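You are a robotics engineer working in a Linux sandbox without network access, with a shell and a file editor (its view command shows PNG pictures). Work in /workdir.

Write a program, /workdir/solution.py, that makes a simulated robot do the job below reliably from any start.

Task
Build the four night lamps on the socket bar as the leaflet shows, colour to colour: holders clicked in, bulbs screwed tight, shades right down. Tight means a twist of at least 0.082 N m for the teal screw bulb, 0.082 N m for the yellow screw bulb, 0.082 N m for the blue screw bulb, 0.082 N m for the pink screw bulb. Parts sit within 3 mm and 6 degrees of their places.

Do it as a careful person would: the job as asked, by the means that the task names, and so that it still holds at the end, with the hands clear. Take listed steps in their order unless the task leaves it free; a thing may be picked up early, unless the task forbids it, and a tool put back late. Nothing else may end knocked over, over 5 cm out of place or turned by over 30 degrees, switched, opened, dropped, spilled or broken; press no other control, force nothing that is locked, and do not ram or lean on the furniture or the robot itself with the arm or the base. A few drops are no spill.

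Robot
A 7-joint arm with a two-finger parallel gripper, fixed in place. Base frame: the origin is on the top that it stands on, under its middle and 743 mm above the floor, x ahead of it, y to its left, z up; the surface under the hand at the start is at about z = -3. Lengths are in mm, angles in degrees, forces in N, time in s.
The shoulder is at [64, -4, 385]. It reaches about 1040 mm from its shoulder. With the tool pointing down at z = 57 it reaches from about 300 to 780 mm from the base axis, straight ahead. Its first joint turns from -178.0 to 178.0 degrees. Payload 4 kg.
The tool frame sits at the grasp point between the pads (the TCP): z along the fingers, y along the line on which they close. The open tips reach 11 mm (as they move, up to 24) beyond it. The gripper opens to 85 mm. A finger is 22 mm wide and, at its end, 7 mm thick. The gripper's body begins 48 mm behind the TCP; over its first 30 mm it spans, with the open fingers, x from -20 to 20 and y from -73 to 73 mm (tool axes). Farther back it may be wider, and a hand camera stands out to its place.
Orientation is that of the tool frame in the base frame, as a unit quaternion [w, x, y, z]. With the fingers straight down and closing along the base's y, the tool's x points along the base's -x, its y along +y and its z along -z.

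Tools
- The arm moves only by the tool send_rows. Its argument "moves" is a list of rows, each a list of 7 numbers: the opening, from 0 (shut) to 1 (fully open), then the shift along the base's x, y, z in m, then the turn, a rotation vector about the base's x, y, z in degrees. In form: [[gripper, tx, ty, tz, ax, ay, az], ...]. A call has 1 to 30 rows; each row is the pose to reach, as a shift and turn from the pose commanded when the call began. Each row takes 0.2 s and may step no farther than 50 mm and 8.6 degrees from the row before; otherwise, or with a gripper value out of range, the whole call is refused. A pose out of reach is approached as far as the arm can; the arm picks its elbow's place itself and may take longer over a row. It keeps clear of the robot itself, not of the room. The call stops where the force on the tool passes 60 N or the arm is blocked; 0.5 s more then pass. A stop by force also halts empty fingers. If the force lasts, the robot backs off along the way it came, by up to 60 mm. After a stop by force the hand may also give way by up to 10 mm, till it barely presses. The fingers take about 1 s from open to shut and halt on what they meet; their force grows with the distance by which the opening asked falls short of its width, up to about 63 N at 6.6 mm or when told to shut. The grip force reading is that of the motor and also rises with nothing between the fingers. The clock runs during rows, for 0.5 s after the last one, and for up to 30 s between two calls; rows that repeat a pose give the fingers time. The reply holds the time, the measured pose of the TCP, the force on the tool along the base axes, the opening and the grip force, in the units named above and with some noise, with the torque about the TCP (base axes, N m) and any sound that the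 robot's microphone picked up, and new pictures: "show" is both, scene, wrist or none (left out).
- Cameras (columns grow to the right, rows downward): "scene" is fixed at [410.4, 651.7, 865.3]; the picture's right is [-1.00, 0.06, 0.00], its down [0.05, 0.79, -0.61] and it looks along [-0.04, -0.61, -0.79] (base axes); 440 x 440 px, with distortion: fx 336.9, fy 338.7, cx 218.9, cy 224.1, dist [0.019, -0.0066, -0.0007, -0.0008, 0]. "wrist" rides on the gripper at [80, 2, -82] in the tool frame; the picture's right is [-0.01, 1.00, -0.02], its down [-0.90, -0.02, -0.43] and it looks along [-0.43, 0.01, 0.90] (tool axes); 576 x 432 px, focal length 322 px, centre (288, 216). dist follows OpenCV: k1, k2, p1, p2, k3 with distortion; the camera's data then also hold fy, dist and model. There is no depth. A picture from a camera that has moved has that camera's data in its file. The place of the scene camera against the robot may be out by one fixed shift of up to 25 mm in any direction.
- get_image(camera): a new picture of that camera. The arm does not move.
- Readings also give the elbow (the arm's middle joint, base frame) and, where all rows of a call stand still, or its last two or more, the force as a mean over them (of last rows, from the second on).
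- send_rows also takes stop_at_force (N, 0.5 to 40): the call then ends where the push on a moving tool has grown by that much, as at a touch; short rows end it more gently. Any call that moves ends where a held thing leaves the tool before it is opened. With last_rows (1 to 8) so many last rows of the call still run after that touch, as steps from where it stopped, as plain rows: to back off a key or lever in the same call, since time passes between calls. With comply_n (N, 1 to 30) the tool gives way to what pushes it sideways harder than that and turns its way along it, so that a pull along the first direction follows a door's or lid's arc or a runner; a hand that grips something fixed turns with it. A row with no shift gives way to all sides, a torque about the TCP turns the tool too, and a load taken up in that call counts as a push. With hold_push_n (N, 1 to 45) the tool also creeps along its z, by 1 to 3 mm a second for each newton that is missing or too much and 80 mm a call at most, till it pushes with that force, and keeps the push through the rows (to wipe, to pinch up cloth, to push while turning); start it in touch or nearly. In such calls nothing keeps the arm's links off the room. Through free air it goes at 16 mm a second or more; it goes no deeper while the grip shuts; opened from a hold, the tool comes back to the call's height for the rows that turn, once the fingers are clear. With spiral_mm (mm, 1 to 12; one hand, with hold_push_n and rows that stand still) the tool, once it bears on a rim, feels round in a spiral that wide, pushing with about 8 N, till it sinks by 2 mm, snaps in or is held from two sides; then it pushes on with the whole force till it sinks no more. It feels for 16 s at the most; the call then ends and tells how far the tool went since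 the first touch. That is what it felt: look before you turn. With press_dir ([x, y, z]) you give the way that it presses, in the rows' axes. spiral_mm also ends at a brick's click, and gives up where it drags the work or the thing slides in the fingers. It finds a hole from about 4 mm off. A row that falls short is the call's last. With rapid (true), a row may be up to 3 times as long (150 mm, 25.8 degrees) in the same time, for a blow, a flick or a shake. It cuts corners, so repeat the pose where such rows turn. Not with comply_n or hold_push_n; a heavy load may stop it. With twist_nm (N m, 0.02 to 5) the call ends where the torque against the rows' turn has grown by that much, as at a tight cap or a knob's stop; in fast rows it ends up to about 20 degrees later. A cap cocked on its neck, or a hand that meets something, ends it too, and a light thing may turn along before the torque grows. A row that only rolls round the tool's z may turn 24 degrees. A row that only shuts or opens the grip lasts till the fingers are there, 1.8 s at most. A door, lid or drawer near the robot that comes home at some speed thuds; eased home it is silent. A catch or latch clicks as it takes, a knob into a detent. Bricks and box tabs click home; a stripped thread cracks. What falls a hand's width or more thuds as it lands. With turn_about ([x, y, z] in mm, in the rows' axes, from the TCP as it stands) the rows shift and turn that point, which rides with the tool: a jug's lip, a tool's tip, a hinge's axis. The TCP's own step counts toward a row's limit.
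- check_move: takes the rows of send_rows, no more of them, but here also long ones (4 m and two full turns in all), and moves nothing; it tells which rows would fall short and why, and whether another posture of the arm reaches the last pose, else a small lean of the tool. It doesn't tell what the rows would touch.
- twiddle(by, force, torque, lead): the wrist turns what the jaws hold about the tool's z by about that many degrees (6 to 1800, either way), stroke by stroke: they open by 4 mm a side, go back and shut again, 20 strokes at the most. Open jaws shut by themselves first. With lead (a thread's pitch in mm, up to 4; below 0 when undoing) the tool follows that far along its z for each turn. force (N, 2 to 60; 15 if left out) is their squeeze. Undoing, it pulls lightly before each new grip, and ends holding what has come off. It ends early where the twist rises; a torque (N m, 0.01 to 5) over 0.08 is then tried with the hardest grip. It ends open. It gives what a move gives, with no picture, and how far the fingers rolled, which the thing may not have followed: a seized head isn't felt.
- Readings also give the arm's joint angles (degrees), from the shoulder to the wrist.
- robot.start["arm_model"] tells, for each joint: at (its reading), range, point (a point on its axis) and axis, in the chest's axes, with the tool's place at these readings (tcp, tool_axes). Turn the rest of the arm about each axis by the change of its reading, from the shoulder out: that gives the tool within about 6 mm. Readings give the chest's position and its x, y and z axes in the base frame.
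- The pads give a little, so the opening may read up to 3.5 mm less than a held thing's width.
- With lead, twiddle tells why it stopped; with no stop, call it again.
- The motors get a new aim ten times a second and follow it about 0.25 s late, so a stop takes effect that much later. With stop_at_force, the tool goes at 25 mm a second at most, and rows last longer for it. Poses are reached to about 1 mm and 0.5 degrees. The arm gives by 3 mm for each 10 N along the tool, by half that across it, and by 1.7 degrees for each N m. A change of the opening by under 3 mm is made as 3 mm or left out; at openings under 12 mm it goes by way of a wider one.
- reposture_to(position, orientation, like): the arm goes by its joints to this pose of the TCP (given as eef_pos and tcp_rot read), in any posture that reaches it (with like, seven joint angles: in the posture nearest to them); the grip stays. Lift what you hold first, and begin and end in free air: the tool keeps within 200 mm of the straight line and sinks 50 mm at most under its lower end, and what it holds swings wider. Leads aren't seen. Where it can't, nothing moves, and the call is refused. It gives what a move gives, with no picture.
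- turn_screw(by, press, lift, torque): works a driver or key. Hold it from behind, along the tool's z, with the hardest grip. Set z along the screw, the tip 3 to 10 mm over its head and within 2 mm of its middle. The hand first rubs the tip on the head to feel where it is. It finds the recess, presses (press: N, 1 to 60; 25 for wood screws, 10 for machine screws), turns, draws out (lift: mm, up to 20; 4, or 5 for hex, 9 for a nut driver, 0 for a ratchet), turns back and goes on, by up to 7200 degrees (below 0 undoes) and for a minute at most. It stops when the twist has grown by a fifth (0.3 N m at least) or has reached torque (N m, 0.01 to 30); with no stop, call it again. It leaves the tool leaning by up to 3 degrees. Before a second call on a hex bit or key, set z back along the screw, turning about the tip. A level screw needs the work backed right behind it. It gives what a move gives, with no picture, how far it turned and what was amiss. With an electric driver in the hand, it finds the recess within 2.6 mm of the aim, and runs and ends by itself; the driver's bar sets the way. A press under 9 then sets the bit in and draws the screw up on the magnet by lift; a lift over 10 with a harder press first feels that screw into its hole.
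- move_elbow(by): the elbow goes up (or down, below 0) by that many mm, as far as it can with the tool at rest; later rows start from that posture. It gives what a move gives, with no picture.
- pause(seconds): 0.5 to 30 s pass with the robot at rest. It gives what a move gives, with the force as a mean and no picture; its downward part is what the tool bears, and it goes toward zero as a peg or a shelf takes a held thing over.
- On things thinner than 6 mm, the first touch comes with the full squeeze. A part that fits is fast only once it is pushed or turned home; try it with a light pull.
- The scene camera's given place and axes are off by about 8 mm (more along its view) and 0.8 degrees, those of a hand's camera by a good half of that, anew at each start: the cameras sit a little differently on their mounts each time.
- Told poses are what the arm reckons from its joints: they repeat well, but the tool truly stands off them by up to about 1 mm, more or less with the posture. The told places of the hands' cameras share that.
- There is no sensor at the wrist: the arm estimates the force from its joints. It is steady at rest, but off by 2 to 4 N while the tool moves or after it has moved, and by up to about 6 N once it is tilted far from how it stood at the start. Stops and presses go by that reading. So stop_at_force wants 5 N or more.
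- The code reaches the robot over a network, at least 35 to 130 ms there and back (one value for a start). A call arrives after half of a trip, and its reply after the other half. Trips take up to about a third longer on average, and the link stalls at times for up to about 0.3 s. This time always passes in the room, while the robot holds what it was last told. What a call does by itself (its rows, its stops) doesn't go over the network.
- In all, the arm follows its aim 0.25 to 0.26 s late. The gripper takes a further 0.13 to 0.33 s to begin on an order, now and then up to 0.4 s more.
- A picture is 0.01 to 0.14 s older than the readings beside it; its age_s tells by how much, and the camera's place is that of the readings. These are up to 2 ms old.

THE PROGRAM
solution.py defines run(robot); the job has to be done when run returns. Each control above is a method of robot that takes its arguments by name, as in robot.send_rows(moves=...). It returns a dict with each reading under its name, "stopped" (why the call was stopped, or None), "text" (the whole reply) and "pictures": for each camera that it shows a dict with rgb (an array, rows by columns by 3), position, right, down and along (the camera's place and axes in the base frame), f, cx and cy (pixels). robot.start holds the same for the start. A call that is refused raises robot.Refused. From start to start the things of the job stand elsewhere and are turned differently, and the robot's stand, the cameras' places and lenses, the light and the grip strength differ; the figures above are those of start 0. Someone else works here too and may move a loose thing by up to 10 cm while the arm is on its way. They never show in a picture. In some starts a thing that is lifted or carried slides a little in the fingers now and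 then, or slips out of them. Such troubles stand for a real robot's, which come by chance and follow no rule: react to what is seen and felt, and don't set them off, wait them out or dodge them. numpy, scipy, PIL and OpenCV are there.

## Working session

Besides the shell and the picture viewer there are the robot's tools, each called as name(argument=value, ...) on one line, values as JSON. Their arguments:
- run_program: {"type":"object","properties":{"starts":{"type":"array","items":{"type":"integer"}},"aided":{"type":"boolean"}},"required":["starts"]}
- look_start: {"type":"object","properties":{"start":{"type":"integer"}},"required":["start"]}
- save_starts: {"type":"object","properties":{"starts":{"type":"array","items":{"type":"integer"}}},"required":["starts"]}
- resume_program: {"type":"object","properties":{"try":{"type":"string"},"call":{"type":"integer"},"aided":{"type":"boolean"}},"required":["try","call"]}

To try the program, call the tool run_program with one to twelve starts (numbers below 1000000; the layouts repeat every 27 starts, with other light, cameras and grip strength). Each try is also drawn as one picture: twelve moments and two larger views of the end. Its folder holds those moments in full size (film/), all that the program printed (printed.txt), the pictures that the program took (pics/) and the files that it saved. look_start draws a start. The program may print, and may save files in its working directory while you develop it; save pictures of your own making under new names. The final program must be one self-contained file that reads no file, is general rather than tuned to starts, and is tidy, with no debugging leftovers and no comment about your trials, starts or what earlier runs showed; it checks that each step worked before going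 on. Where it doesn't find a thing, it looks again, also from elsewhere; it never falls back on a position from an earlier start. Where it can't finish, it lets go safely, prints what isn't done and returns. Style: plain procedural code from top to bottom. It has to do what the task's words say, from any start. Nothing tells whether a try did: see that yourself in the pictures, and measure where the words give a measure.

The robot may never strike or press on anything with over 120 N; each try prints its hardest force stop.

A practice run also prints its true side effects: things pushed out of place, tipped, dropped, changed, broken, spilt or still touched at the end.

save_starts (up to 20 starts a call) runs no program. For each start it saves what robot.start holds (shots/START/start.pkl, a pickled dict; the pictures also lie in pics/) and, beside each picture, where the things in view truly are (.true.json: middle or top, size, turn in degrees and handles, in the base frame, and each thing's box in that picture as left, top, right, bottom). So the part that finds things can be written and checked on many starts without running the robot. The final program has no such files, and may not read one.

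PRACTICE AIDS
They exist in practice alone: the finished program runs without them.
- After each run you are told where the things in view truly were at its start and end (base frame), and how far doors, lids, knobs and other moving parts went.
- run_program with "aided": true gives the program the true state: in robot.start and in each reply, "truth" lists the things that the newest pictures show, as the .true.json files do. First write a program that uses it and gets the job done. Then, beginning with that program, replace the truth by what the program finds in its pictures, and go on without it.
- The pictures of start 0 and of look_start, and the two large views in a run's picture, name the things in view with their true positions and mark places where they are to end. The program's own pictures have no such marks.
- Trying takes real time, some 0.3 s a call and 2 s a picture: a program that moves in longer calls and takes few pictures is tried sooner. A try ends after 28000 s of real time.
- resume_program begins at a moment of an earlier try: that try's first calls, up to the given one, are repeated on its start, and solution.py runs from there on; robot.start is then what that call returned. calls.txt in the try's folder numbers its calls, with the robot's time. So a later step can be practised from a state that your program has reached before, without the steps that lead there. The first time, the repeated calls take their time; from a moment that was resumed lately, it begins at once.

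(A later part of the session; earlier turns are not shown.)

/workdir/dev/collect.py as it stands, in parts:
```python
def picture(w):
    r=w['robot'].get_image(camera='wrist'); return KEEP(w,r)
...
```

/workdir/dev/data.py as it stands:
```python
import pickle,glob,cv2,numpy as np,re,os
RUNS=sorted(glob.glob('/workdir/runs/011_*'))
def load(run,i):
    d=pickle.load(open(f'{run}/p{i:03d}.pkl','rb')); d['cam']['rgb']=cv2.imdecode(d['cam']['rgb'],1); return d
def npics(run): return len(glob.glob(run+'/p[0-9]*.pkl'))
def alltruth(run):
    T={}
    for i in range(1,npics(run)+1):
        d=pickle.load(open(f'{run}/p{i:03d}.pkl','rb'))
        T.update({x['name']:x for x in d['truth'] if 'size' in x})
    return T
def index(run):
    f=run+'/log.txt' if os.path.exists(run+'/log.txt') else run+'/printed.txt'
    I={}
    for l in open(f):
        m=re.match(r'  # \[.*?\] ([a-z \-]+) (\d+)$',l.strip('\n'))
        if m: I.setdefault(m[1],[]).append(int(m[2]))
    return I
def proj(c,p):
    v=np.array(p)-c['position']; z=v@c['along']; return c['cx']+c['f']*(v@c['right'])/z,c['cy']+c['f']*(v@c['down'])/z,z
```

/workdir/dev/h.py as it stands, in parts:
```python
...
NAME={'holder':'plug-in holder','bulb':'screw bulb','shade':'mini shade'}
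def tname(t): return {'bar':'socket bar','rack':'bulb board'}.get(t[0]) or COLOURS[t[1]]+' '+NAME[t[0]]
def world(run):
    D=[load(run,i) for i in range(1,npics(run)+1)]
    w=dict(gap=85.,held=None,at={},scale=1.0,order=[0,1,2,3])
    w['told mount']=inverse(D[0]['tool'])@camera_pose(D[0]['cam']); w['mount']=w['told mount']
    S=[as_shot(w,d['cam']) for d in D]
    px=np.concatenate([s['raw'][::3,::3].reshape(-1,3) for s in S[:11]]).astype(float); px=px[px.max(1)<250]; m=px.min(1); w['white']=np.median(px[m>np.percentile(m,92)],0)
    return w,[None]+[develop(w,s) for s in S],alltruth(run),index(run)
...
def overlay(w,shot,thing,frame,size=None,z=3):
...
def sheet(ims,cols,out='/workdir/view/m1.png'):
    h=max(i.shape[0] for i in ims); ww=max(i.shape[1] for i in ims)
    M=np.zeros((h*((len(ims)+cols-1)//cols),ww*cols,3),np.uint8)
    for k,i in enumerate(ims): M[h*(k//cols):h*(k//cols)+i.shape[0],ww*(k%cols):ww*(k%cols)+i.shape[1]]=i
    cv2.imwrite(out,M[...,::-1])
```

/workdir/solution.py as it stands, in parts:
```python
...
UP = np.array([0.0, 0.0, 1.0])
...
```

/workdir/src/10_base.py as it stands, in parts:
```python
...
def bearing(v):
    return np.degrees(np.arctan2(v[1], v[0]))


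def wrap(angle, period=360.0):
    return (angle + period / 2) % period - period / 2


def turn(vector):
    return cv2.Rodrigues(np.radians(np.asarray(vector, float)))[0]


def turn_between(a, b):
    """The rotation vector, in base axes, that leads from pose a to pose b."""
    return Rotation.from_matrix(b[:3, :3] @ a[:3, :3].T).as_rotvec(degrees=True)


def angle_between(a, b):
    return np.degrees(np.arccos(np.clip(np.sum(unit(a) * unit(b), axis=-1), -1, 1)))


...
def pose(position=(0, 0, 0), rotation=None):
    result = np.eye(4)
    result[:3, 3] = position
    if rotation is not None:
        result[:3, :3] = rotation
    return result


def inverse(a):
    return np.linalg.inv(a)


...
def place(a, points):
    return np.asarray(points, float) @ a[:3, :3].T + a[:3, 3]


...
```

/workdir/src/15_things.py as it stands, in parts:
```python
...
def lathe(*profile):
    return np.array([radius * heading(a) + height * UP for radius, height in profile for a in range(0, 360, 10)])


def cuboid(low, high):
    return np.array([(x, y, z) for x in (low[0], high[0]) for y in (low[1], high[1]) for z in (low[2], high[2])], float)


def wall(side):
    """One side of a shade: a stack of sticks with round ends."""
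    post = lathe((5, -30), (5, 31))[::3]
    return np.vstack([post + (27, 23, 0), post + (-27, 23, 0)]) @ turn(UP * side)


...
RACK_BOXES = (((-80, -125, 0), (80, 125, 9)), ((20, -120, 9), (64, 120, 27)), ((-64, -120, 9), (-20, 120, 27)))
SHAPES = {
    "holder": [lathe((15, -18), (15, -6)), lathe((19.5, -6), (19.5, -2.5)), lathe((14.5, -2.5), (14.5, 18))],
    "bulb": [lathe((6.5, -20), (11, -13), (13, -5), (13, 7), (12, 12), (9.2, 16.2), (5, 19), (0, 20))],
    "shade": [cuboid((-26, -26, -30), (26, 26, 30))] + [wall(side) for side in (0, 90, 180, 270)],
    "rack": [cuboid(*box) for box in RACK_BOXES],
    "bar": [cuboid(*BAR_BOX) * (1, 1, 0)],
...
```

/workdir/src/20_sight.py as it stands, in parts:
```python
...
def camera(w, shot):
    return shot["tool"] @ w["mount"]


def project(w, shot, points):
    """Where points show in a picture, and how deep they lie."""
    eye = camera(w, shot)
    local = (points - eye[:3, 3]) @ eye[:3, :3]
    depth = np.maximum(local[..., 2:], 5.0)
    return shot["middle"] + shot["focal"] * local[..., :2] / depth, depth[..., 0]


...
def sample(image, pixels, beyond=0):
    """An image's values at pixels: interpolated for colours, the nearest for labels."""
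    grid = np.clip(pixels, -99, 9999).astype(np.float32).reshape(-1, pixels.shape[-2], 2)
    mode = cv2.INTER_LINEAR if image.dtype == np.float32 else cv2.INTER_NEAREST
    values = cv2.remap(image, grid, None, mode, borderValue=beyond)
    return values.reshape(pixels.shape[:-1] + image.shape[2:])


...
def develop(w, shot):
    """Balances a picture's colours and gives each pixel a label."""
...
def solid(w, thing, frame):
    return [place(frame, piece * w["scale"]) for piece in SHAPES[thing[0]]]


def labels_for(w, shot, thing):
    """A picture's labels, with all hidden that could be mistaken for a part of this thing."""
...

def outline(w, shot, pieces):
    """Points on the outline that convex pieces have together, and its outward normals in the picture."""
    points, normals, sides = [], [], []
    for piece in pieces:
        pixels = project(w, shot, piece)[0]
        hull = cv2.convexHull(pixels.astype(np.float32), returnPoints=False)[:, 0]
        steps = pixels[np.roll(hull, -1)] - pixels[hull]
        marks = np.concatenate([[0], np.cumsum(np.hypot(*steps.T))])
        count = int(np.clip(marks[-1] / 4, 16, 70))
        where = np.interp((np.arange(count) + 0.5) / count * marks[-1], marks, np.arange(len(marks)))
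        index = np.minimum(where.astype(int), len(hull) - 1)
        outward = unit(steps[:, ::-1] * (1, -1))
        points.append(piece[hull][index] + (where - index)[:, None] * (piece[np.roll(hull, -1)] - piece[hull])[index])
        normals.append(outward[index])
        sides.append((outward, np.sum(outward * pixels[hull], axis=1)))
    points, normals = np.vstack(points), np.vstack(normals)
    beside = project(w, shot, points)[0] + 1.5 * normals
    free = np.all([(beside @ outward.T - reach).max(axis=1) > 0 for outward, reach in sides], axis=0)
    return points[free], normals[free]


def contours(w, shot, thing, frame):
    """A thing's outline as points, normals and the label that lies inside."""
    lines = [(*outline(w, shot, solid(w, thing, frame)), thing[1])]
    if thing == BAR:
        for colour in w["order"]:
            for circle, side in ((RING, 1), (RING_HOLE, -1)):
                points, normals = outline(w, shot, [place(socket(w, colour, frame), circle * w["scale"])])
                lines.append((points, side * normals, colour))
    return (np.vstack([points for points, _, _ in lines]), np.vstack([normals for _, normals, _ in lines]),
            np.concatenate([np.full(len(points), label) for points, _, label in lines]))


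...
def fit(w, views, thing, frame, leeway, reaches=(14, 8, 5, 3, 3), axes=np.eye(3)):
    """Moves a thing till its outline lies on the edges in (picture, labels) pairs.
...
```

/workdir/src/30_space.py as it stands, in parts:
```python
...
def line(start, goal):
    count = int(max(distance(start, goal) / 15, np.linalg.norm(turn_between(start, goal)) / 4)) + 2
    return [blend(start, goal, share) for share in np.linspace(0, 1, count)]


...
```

View /workdir/view/m1.png

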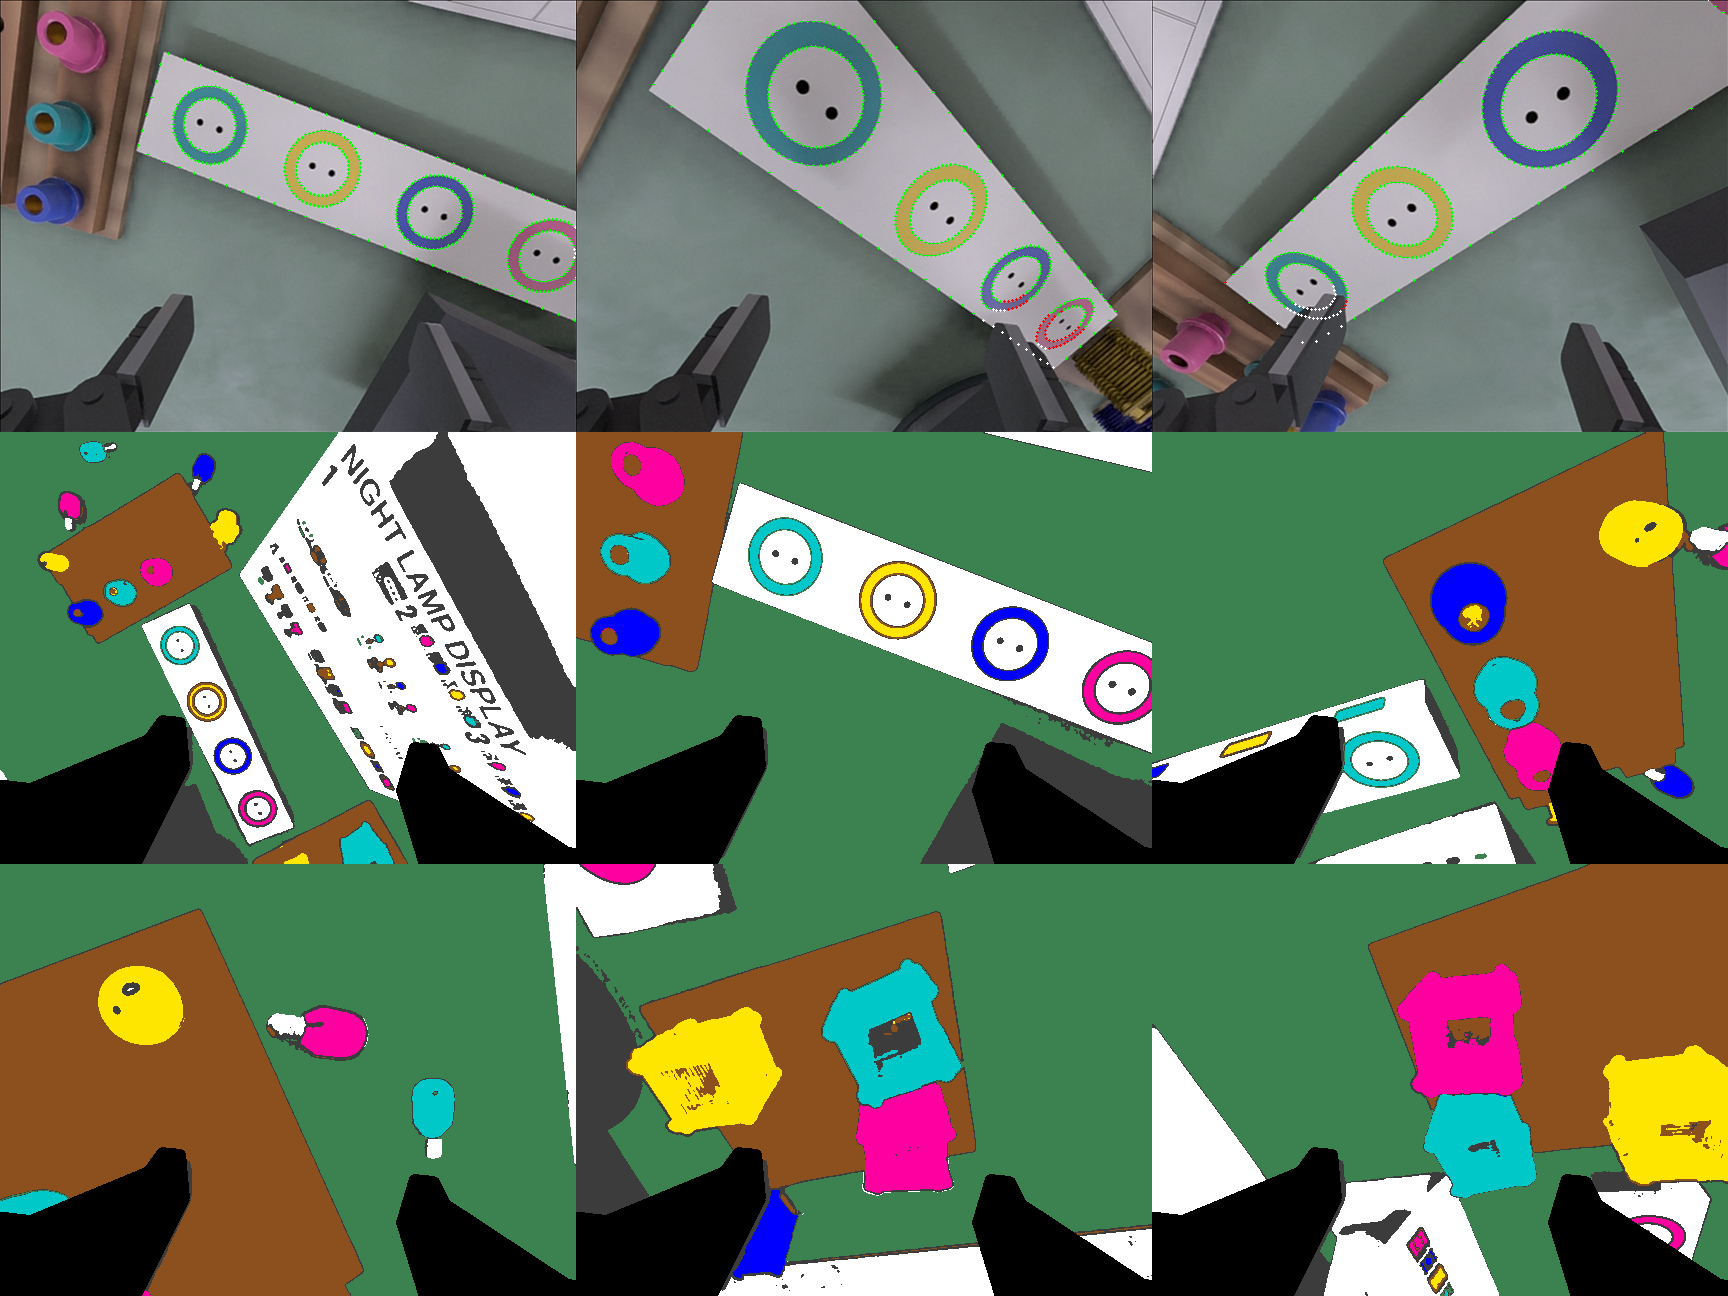

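```bash
cd /workdir && cat >> dev/h.py <<'E'
def calibrated(run):
    w,S,T,I=world(run); B=T['socket bar']
    f=pose((*B['centre'][:2],B['foot_top_z'][1]),turn(UP*B['yaw']))
    for V in (S[1:12],S[1:12]+[S[i] for i in I['bar']],S[1:12]+[S[i] for i in I['bar']]):
        f,a=fit(w,[(x,x['labels']) for x in V],BAR,f,[20,20,20,0,0,5,.1,6,6,6,.5,.5,.5])
    w['at'][BAR]=f
    for s in S[1:]: develop(w,s)
    return w,S,T,I
OFF={'holder':8.5,'bulb':8,'shade':0}
def truthfit(w,S,T,I,t):
    x=T[tname(t)]; V=[(S[i],labels_for(w,S[i],t)) for i in I.get(tname(t),[])]
    if not V: return None,0,V
    k=I[tname(t)]; V+=[(S[i],labels_for(w,S[i],t)) for i in range(12,len(S)) if i not in k and 30<project(w,S[i],np.array(x['centre']))[0][0]<540 and 30<project(w,S[i],np.array(x['centre']))[0][1]<330 and project(w,S[i],np.array(x['centre']))[1]<260]
    Rs=[turn(UP*x['yaw'])] if x['tilt']<30 else [turn(UP*a)@turn((0,x['tilt'],0)) for a in range(0,360,30)]
    best=max((fit(w,V[:2],t,pose(x['centre']+R[:,2]*OFF[t[0]]*w['scale'],R),[10,10,10,20,20,20]) for R in Rs),key=lambda r:r[1])
    return *fit(w,V,t,best[0],[10,10,10,20,20,20],(5,3,3,3)),V
E
cat > dev/t4.py <<'E'
exec(open('/workdir/dev/h.py').read())
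ims=[]
for run in RUNS[:3]:
    w,S,T,I=calibrated(run)
    for k in KINDS:
      for c in range(4):
        t=(k,c); f,a,V=truthfit(w,S,T,I,t)
        if f is None: continue
        x=T[tname(t)]
        print(run[-2:],t,'a%.2f'%a,len(V),place(f,(0,0,-OFF[k]*w['scale']))-x['centre'],'tilt %.1f %d'%(angle_between(f[:3,2],UP),x['tilt']))
        if (x['tilt']>30 or c==3): ims.append(cv2.resize(overlay(w,V[0][0],t,f,200 if k=='shade' else 120,2.25 if k=='shade' else 3.75),(450,450)))
sheet(ims[:16],4)
E
python3 dev/t4.py
```

```text
31 ('holder', 0) a0.55 11 [ 0.2   0.31 -1.62] tilt 0.5 0
31 ('holder', 1) a0.74 7 [ 0.2  -0.53 -1.07] tilt 0.9 0
31 ('holder', 2) a0.63 5 [-0.96  0.07  0.14] tilt 106.7 104
31 ('holder', 3) a0.70 9 [ 0.16 -0.17 -1.38] tilt 0.8 0
31 ('bulb', 0) a0.64 10 [-0.98  0.45 -0.45] tilt 86.2 90
31 ('bulb', 1) a0.74 9 [-0.88  0.38  0.85] tilt 2.3 0
31 ('bulb', 2) a0.68 7 [-0.24  0.86 -0.06] tilt 95.2 96
31 ('bulb', 3) a0.78 11 [-0.35 -0.32  1.29] tilt 1.1 0
31 ('shade', 0) a0.64 5 [-0.02 -0.47  0.76] tilt 0.6 0
31 ('shade', 1) a0.63 5 [ 0.07 -0.61  0.54] tilt 1.0 0
31 ('shade', 2) a0.71 2 [ 0.44 -0.    0.44] tilt 4.0 4
31 ('shade', 3) a0.72 5 [ 0.52 -0.08  0.88] tilt 0.2 0
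32 ('holder', 0) a0.60 9 [ 0.25  0.41 -1.7 ] tilt 0.9 0
32 ('holder', 1) a0.59 5 [-0.37 -0.25 -1.07] tilt 103.4 105
32 ('holder', 2) a0.59 9 [-0.49  0.09 -1.48] tilt 2.1 0
32 ('holder', 3) a0.67 9 [-0.23 -0.11 -1.04] tilt 0.6 0
32 ('bulb', 0) a0.64 6 [-0.   -0.37 -0.16] tilt 84.9 90
32 ('bulb', 1) a0.73 7 [-0.22  0.62  1.63] tilt 0.4 0
32 ('bulb', 2) a0.70 4 [-1.28 -0.36 -0.32] tilt 91.0 90
32 ('bulb', 3) a0.67 5 [0.17 1.54 0.61] tilt 91.0 90
32 ('shade', 0) a0.68 2 [-0.17 -0.62 -0.18] tilt 9.3 10
32 ('shade', 1) a0.67 3 [-0.36  0.34  0.6 ] tilt 0.6 0
32 ('shade', 2) a0.70 2 [-0.11 -0.16 -0.07] tilt 0.4 0
32 ('shade', 3) a0.70 3 [ 0.48 -0.    0.43] tilt 14.0 14
36 ('holder', 0) a0.60 11 [-0.19  0.36 -1.77] tilt 0.8 0
36 ('holder', 1) a0.74 9 [-0.48  0.12 -0.95] tilt 1.8 0
36 ('holder', 2) a0.64 5 [-0.55 -0.18  0.48] tilt 74.5 71
36 ('holder', 3) a0.74 12 [-0.43 -0.15 -0.75] tilt 0.2 0
36 ('bulb', 0) a0.74 7 [1.09 0.16 0.42] tilt 90.4 90
36 ('bulb', 1) a0.75 7 [-0.42  0.    0.93] tilt 1.0 0
36 ('bulb', 2) a0.73 8 [-1.76  0.52 -0.3 ] tilt 86.0 90
36 ('bulb', 3) a0.75 8 [1.19 0.83 0.37] tilt 88.5 90
36 ('shade', 0) a0.68 4 [-0.26 -0.07  0.8 ] tilt 0.8 0
36 ('shade', 1) a0.73 4 [0.1  0.01 1.13] tilt 0.6 0
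36 ('shade', 2) a0.72 3 [-0.85  0.61 -0.63] tilt 0.2 0
36 ('shade', 3) a0.75 2 [-0.49  0.27  1.08] tilt 0.1 0
```

View /workdir/view/m1.png

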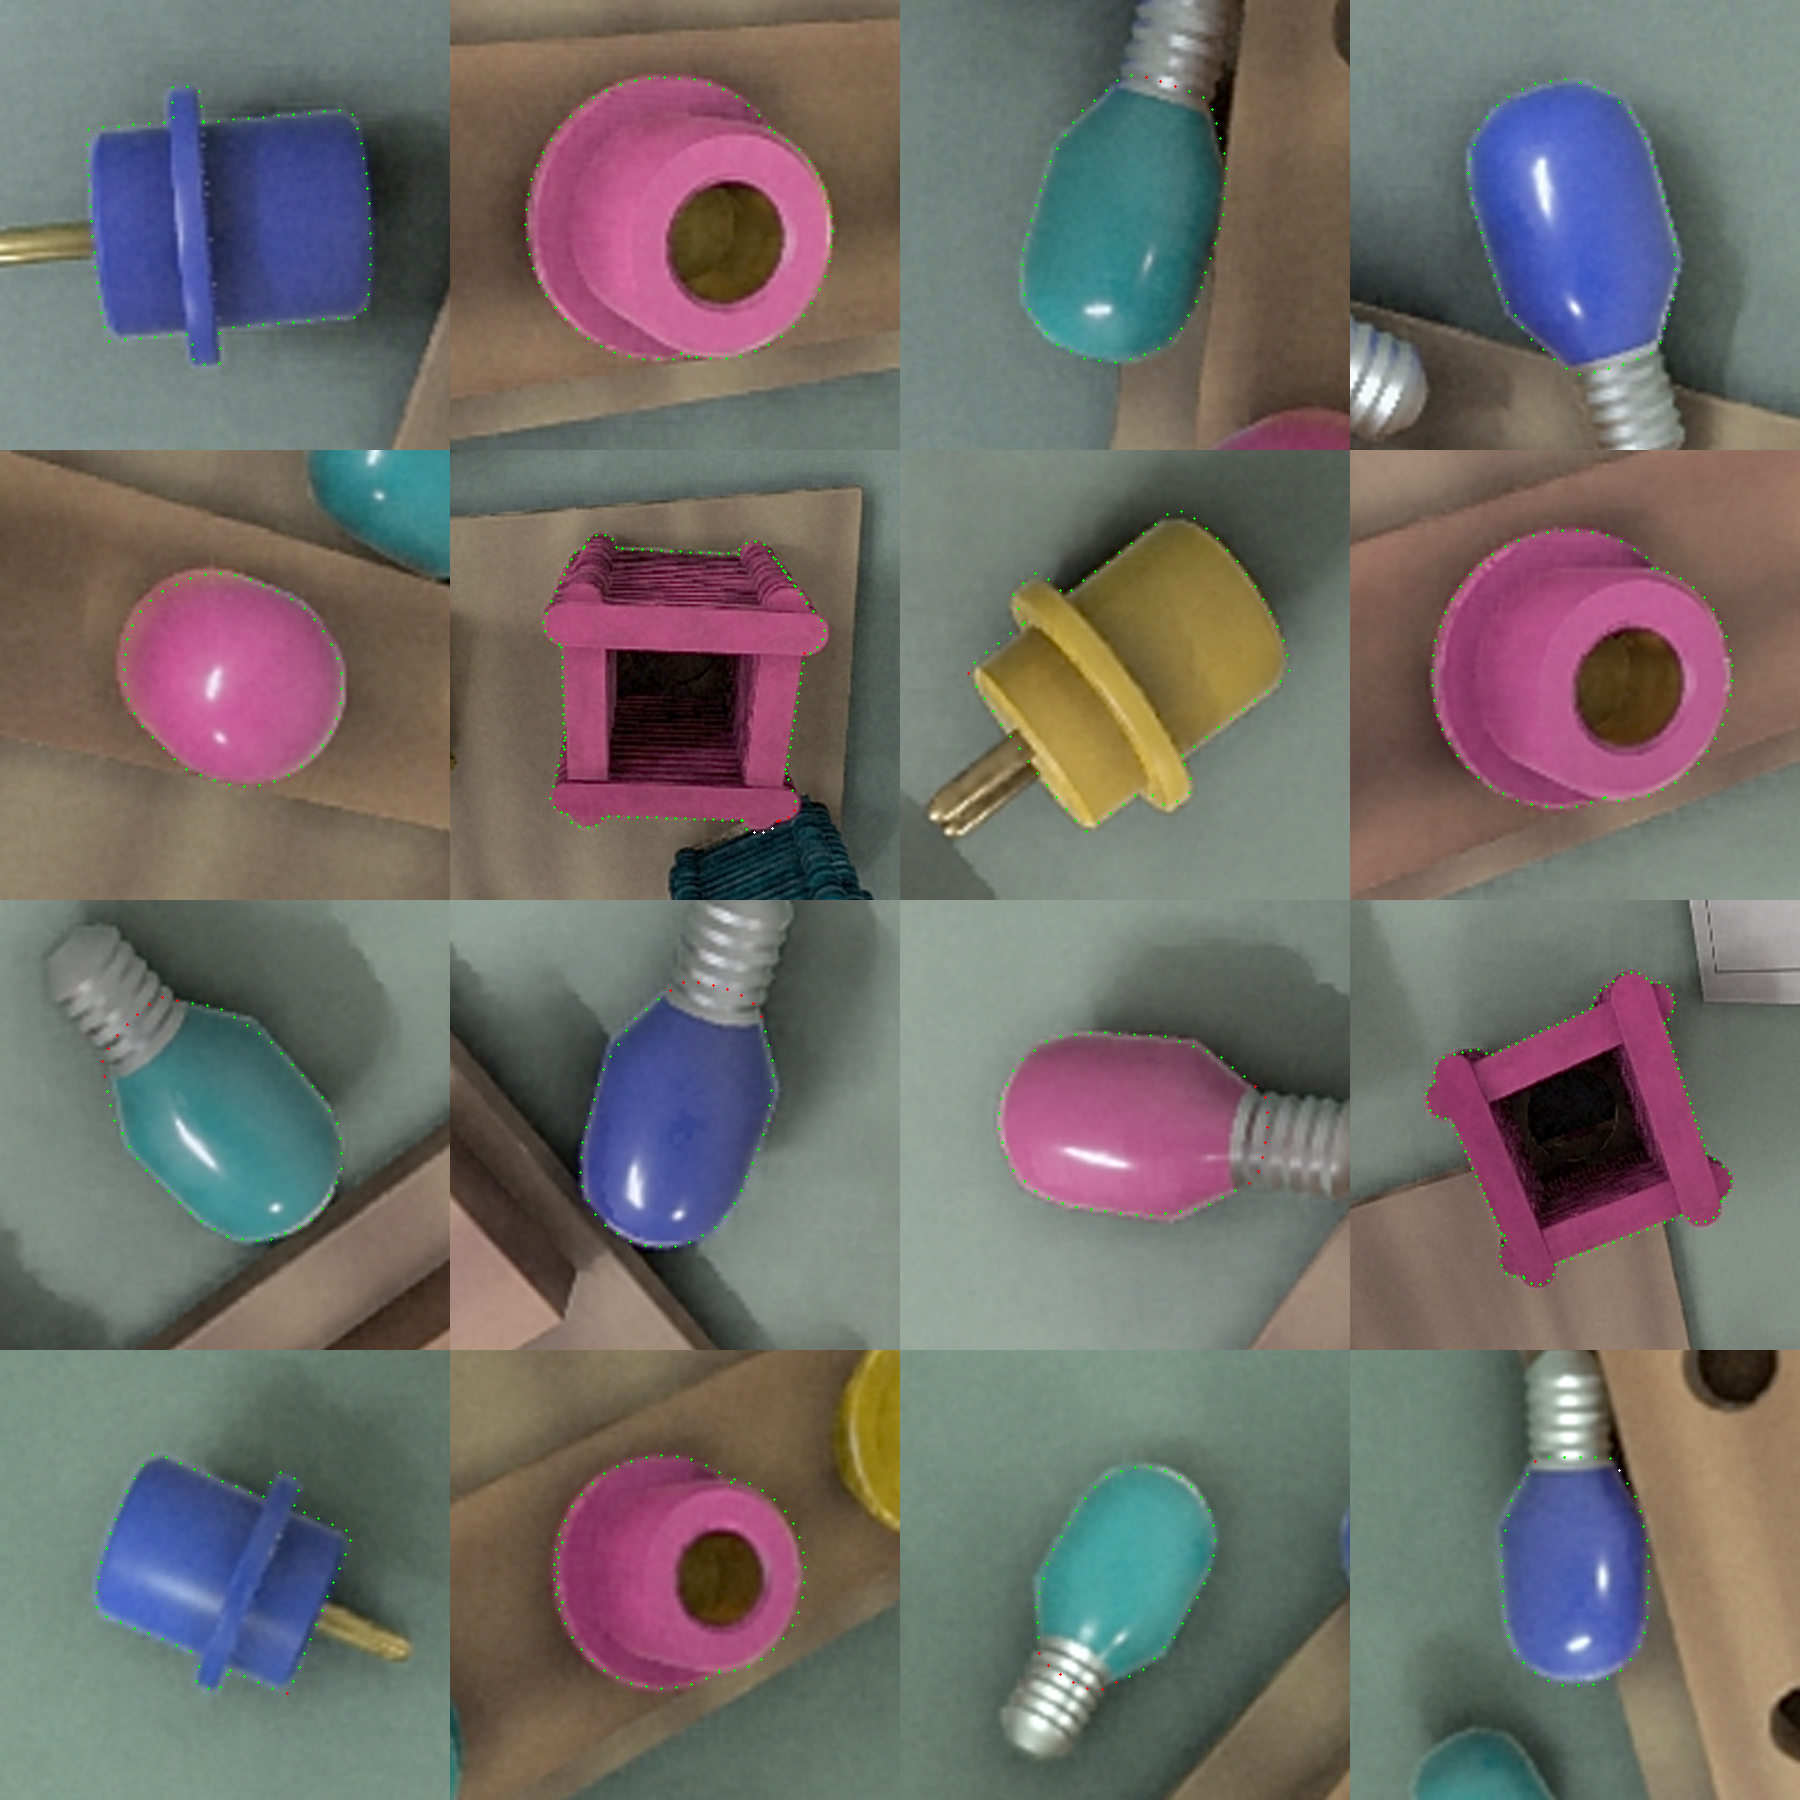

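```bash
cd /workdir && python3 - <<'E'
s=open('src/20_sight.py').read()
s=s.replace('''def outline(w, shot, pieces):
    """Points on the outline that convex pieces have together, and its outward normals in the picture."""
    points, normals, sides = [], [], []
    for piece in pieces:''','''def outline(w, shot, pieces, covers=()):
    """Points on the joint outline of convex pieces, and its outward normals, where no cover lies beside it."""
    points, normals, sides = [], [], []
    for piece in [*pieces, *covers]:''')
s=s.replace('points, normals = np.vstack(points), np.vstack(normals)','points, normals = np.vstack(points[:len(pieces)]), np.vstack(normals[:len(pieces)])')
s=s.replace('''    lines = [(*outline(w, shot, solid(w, thing, frame)), thing[1])]''','''    covers = [place(frame, THREAD * w["scale"])] if thing[0] == "bulb" else []
    lines = [(*outline(w, shot, solid(w, thing, frame), covers), thing[1])]''')
open('src/20_sight.py','w').write(s)
s=open('src/15_things.py').read()
s=s.replace('SHAPES = {','THREAD = lathe((7.5, -18), (7, -34), (3, -37.5))\nSHAPES = {')
open('src/15_things.py','w').write(s)
E
cat > dev/t5.py <<'E'
exec(open('/workdir/dev/h.py').read())
kind=sys.argv[1]
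P={'holder':(dict(r1=14.5,r2=19.3,r3=14.2,z0=-18,z1=-6.5,z2=-3,c0=.7,c1=.5,c2=1.5,c3=1.5),
   lambda r1,r2,r3,z0,z1,z2,c0,c1,c2,c3:[lathe((r1-c0,z0),(r1,z0+c0),(r1,z1)),lathe((r2-c1,z1),(r2,z1+c1),(r2,z2-c1),(r2-c1,z2)),lathe((r3,z2),(r3,18-c3),(r3-c2,18))]),
   'bulb':(dict(r0=7.3,z0=-18,r1=12.8,z1=-8,r2=12.8,r3=11.7,r4=9.2,r5=5),
   lambda r0,z0,r1,z1,r2,r3,r4,r5:[lathe((r0,z0),(r1,z1),(r2,7),(r3,11.5),(r4,15),(r5,17.6),(0,18.5))]),
   'shade':(dict(r=5,a=27,b=23,z0=-30,z1=31),
   lambda r,a,b,z0,z1:[cuboid((-26,-26,z0),(26,26,z1))]+[np.vstack([lathe((r,z0),(r,z1))[::3]+(a,b,0),lathe((r,z0),(r,z1))[::3]+(-a,b,0)])@turn(UP*s) for s in(0,90,180,270)])}
p,mk=P[kind]; SHAPES[kind]=mk(**p)
C=[]
for run in RUNS:
    w,S,T,I=calibrated(run)
    for c in range(4):
        t=(kind,c); x=T[tname(t)]
        if x['tilt']<30 and c!=int(run[-2:])%4 and not (kind=='shade' and c==1): continue
        f,a,V=truthfit(w,S,T,I,t)
        if f is not None: C.append([w,V[:3],t,f,x])
    del S
def ev(p,keep=False):
    SHAPES[kind]=mk(**p); o=[]
    for c in C:
        f,a=fit(c[0],c[1],c[2],c[3],[5,5,5,10,10,10],(3,3) if keep else (3,)); o.append(a)
        if keep: c[3]=f
    return np.mean(o)
for it in range(5):
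    for k in p:
        h=0.35; a0=ev(p,True); am=ev({**p,k:p[k]-h}); ap=ev({**p,k:p[k]+h}); cv=2*a0-am-ap
        p[k]+=float(np.clip(h*(ap-am)/(2*max(cv,1e-3)),-.5,.5))
    print(len(C),round(a0,3),{k:round(v,2) for k,v in p.items()})
ev(p,True)
E=np.array([[(c[3][:3,3]-c[4]['centre'])@c[3][:3,2]/c[0]['scale'],angle_between(c[3][:3,2],UP)-c[4]['tilt'],c[4]['tilt']>30] for c in C])
for m in(0,1): print(m,E[E[:,2]==m].mean(0),E[E[:,2]==m].std(0))
print('size',np.mean([np.array(c[4]['size'])/c[0]['scale'] for c in C],0))
E
(python3 dev/t5.py holder > view/a.txt 2>&1 &) ; python3 dev/t5.py bulb; python3 dev/t5.py shade; cat view/a.txt
```

```text
33 0.792 {'r0': 7.8, 'z0': -18.5, 'r1': 13.3, 'z1': -8.5, 'r2': 12.85, 'r3': 12.2, 'r4': 9.7, 'r5': 5.23}
33 0.803 {'r0': 7.81, 'z0': -18.5, 'r1': 13.17, 'z1': -8.86, 'r2': 12.87, 'r3': 11.94, 'r4': 9.69, 'r5': 5.73}
33 0.81 {'r0': 7.75, 'z0': -18.51, 'r1': 13.13, 'z1': -9.36, 'r2': 12.92, 'r3': 11.99, 'r4': 9.71, 'r5': 5.74}
33 0.811 {'r0': 7.59, 'z0': -18.51, 'r1': 13.04, 'z1': -9.69, 'r2': 12.94, 'r3': 11.99, 'r4': 9.85, 'r5': 5.99}
33 0.813 {'r0': 7.49, 'z0': -18.51, 'r1': 12.98, 'z1': -9.59, 'r2': 12.95, 'r3': 12.02, 'r4': 9.8, 'r5': 5.98}
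0 [9.71 0.93 0.  ] [0.08 0.45 0.  ]
1 [ 9.51 -0.44  1.  ] [0.67 1.93 0.  ]
size [25.95 25.95 55.85]
23 0.732 {'r': 5.0, 'a': 27.31, 'b': 22.71, 'z0': -29.5, 'z1': 30.5}
23 0.748 {'r': 5.01, 'a': 27.27, 'b': 22.82, 'z0': -29.0, 'z1': 30.0}
23 0.755 {'r': 5.04, 'a': 27.28, 'b': 22.87, 'z0': -28.5, 'z1': 29.7}
23 0.756 {'r': 5.07, 'a': 27.28, 'b': 22.9, 'z0': -28.0, 'z1': 29.63}
23 0.756 {'r': 5.1, 'a': 27.28, 'b': 22.93, 'z0': -28.29, 'z1': 29.33}
0 [1.64 0.35 0.  ] [0.71 0.29 0.  ]
1 [nan nan nan] [nan nan nan]
size [63.97 63.97 63.97]
24 0.794 {'r1': 14.41, 'r2': 19.41, 'r3': 14.33, 'z0': -17.85, 'z1': -7.0, 'z2': -2.98, 'c0': 0.66, 'c1': 0.58, 'c2': 1.21, 'c3': 2.0}
24 0.803 {'r1': 14.4, 'r2': 19.38, 'r3': 14.36, 'z0': -17.9, 'z1': -6.77, 'z2': -2.91, 'c0': 1.01, 'c1': 0.52, 'c2': 1.17, 'c3': 2.08}
24 0.8 {'r1': 14.5, 'r2': 19.39, 'r3': 14.4, 'z0': -17.97, 'z1': -6.86, 'z2': -2.93, 'c0': 1.13, 'c1': 0.62, 'c2': 1.22, 'c3': 2.58}
24 0.798 {'r1': 14.53, 'r2': 19.39, 'r3': 14.45, 'z0': -18.01, 'z1': -7.18, 'z2': -2.76, 'c0': 1.1, 'c1': 0.93, 'c2': 1.66, 'c3': 2.57}
24 0.797 {'r1': 14.52, 'r2': 19.42, 'r3': 14.49, 'z0': -18.12, 'z1': -7.27, 'z2': -2.74, 'c0': 0.84, 'c1': 0.83, 'c2': 1.41, 'c3': 3.07}
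0 [8.97 0.97 0.  ] [0.3  0.35 0.  ]
1 [ 8.78 -0.43  1.  ] [0.62 0.99 0.  ]
size [38.94 38.94 53.03]/workdir/dev/t5.py:32: RuntimeWarning: Mean of empty slice.
  for m in(0,1): print(m,E[E[:,2]==m].mean(0),E[E[:,2]==m].std(0))
numpy/_core/_methods.py:136: RuntimeWarning: invalid value encountered in divide
  ret = um.true_divide(
numpy/_core/_methods.py:222: RuntimeWarning: Degrees of freedom <= 0 for slice
  ret = _var(a, axis=axis, dtype=dtype, out=out, ddof=ddof,
numpy/_core/_methods.py:180: RuntimeWarning: invalid value encountered in divide
  arrmean = um.true_divide(arrmean, div, out=arrmean,
numpy/_core/_methods.py:211: RuntimeWarning: invalid value encountered in divide
  ret = um.true_divide(
```

```bash
cd /workdir && python3 - <<'E'
s=open('src/15_things.py').read()
a=s.index('    "holder": ['); b=s.index('    "rack"')
s=s[:a]+'''    "holder": [lathe((13.5, -17.6), (14.4, -16.7), (14.4, -6.4)), lathe((14.4, -2.5), (14.4, 16.4), (13.1, 18)),
               lathe((18.9, -6.4), (19.4, -5.9), (19.4, -3), (18.9, -2.5))],
    "bulb": [lathe((7.5, -18.5), (13, -9.6), (13, 7), (12, 11.5), (9.8, 15), (5.9, 17.5), (0, 18.4))],
    "shade": [cuboid((-26, -26, -26.7), (26, 26, 31))] + [wall(side) for side in (0, 90, 180, 270)],
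'''+s[b:]
s=s.replace('lathe((5, -30), (5, 31))','lathe((5.1, -26.7), (5.1, 31))').replace('(27, 23, 0), post + (-27, 23, 0)','(27.2, 22.9, 0), post + (-27.2, 22.9, 0)')
open('src/15_things.py','w').write(s)
E
sed -i "s/OFF={'holder':8.5,'bulb':8,/OFF={'holder':8.5,'bulb':9.7,/" dev/h.py
cat > dev/t6.py <<'E'
exec(open('/workdir/dev/h.py').read())
ims=[]
for run in RUNS:
    w,S,T,I=calibrated(run); x=T['bulb board']; s=w['scale']; z=w['at'][BAR][2,3]-32*s
    f0=pose((*x['centre'][:2],z),turn(UP*x['yaw']))
    f,a=fit(w,[(q,q['labels']) for q in S[1:12]],RACK,f0,[10,10,0,0,0,5])
    print(run[-2:],np.array(x['size'])/s,np.array(T['shade board']['size'])/s,a.round(2),f[:3,3]-f0[:3,3],turn_between(f0,f)[2].round(1),[ (n[-6:],place(inverse(f),y['centre'])/s,wrap(y['yaw']-bearing(f[:3,0]),180).round()) for n,y in T.items() if 'teal' in n and y['tilt']<5 and 'shade' not in n])
    if len(ims)<6:
        g=np.stack(np.meshgrid(np.arange(-100,100,1/3),np.arange(140,-140,-1/3),27),-1)[:,:,0]
        q=min(S[1:],key=lambda q:np.linalg.norm(project(w,q,f[:3,3])[0]-(288,180))+np.linalg.norm(camera(w,q)[:2,3]-f[:2,3]))
        im=np.uint8(np.clip(sample(q['rgb'],project(w,q,place(f,g*s))[0])*330,0,255))
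        for k in range(-100,100,20): cv2.line(im,(300+3*k,0),(300+3*k,12),(255,0,0)); cv2.putText(im,str(k),(300+3*k,24),0,.35,(255,0,0))
        for lo,hi in RACK_BOXES[1:]: cv2.rectangle(im,(300+3*lo[0],420-3*lo[1]),(300+3*hi[0],420-3*hi[1]),(0,255,0))
        ims.append(im)
sheet(ims,3)
E
python3 dev/t6.py
```

```text
31 [160.2  249.62  27.01] [205.84 221.68   8.38] 0.69 [0.54 0.46 0.  ] -0.1 [('holder', array([ 43.18, -31.12,  36.29]), np.float64(0.0))]
32 [160.35 249.44  26.73] [195.   232.61   8.91] 0.73 [ 0.07 -0.2   0.  ] -0.4 [('holder', array([ 42.04, -31.23,  36.33]), np.float64(0.0))]
36 [160.56 250.1   26.76] [213.05 256.28  10.29] 0.71 [0.34 0.79 0.  ] -0.1 [('holder', array([ 42.76, -31.69,  36.11]), np.float64(0.0))]
39 [160.04 249.79  27.03] [232.49 238.98   8.65] 0.76 [ 0.77 -0.43  0.  ] 0.3 [('holder', array([ 41.25, -30.98,  36.57]), np.float64(-0.0))]
42 [159.61 249.51  27.27] [215.17 233.35   8.08] 0.69 [ 2.24 -0.37  0.  ] 0.1 [('holder', array([ 43.17, -32.25,  37.25]), np.float64(-0.0))]
45 [159.6  249.89  27.3 ] [207.9  247.79   9.45] 0.73 [-0.66 -0.2   0.  ] -0.1 [('holder', array([ 42.2 , -30.91,  35.89]), np.float64(0.0))]
46 [160.08 249.84  26.83] [196.17 210.05   8.33] 0.74 [0.39 0.45 0.  ] 0.0 [('holder', array([ 42.01, -30.92,  37.03]), np.float64(-0.0))]
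47 [160.12 249.99  26.86] [202.47 226.23  10.33] 0.77 [0.18 0.33 0.  ] -0.5 [('holder', array([ 42.43, -30.52,  36.29]), np.float64(0.0)), ('w bulb', array([-41.74,  31.17,  37.33]), np.float64(84.0))]
48 [160.22 250.22  26.7 ] [193.84 227.47   8.9 ] 0.68 [ 0.44 -1.19  0.  ] 0.4 [('holder', array([ 41.86, -32.53,  36.13]), np.float64(-0.0)), ('w bulb', array([-41.59,  29.55,  37.12]), np.float64(-70.0))]
50 [160.32 249.94  26.89] [196.17 212.1    8.96] 0.77 [-0.08  0.02  0.  ] 0.1 [('holder', array([ 42.08, -30.89,  36.47]), np.float64(-0.0))]
51 [159.76 249.39  27.28] [218.21 229.91   8.77] 0.66 [0.74 0.44 0.  ] -0.4 [('holder', array([ 42.28, -32.27,  35.67]), np.float64(0.0)), ('w bulb', array([-42.  ,  29.87,  36.65]), np.float64(-64.0))]
52 [160.21 249.33  26.54] [205.72 226.57   8.53] 0.6 [0.46 0.36 0.  ] 0.0 [('holder', array([ 41.5 , -31.03,  36.17]), np.float64(-0.0))]
```

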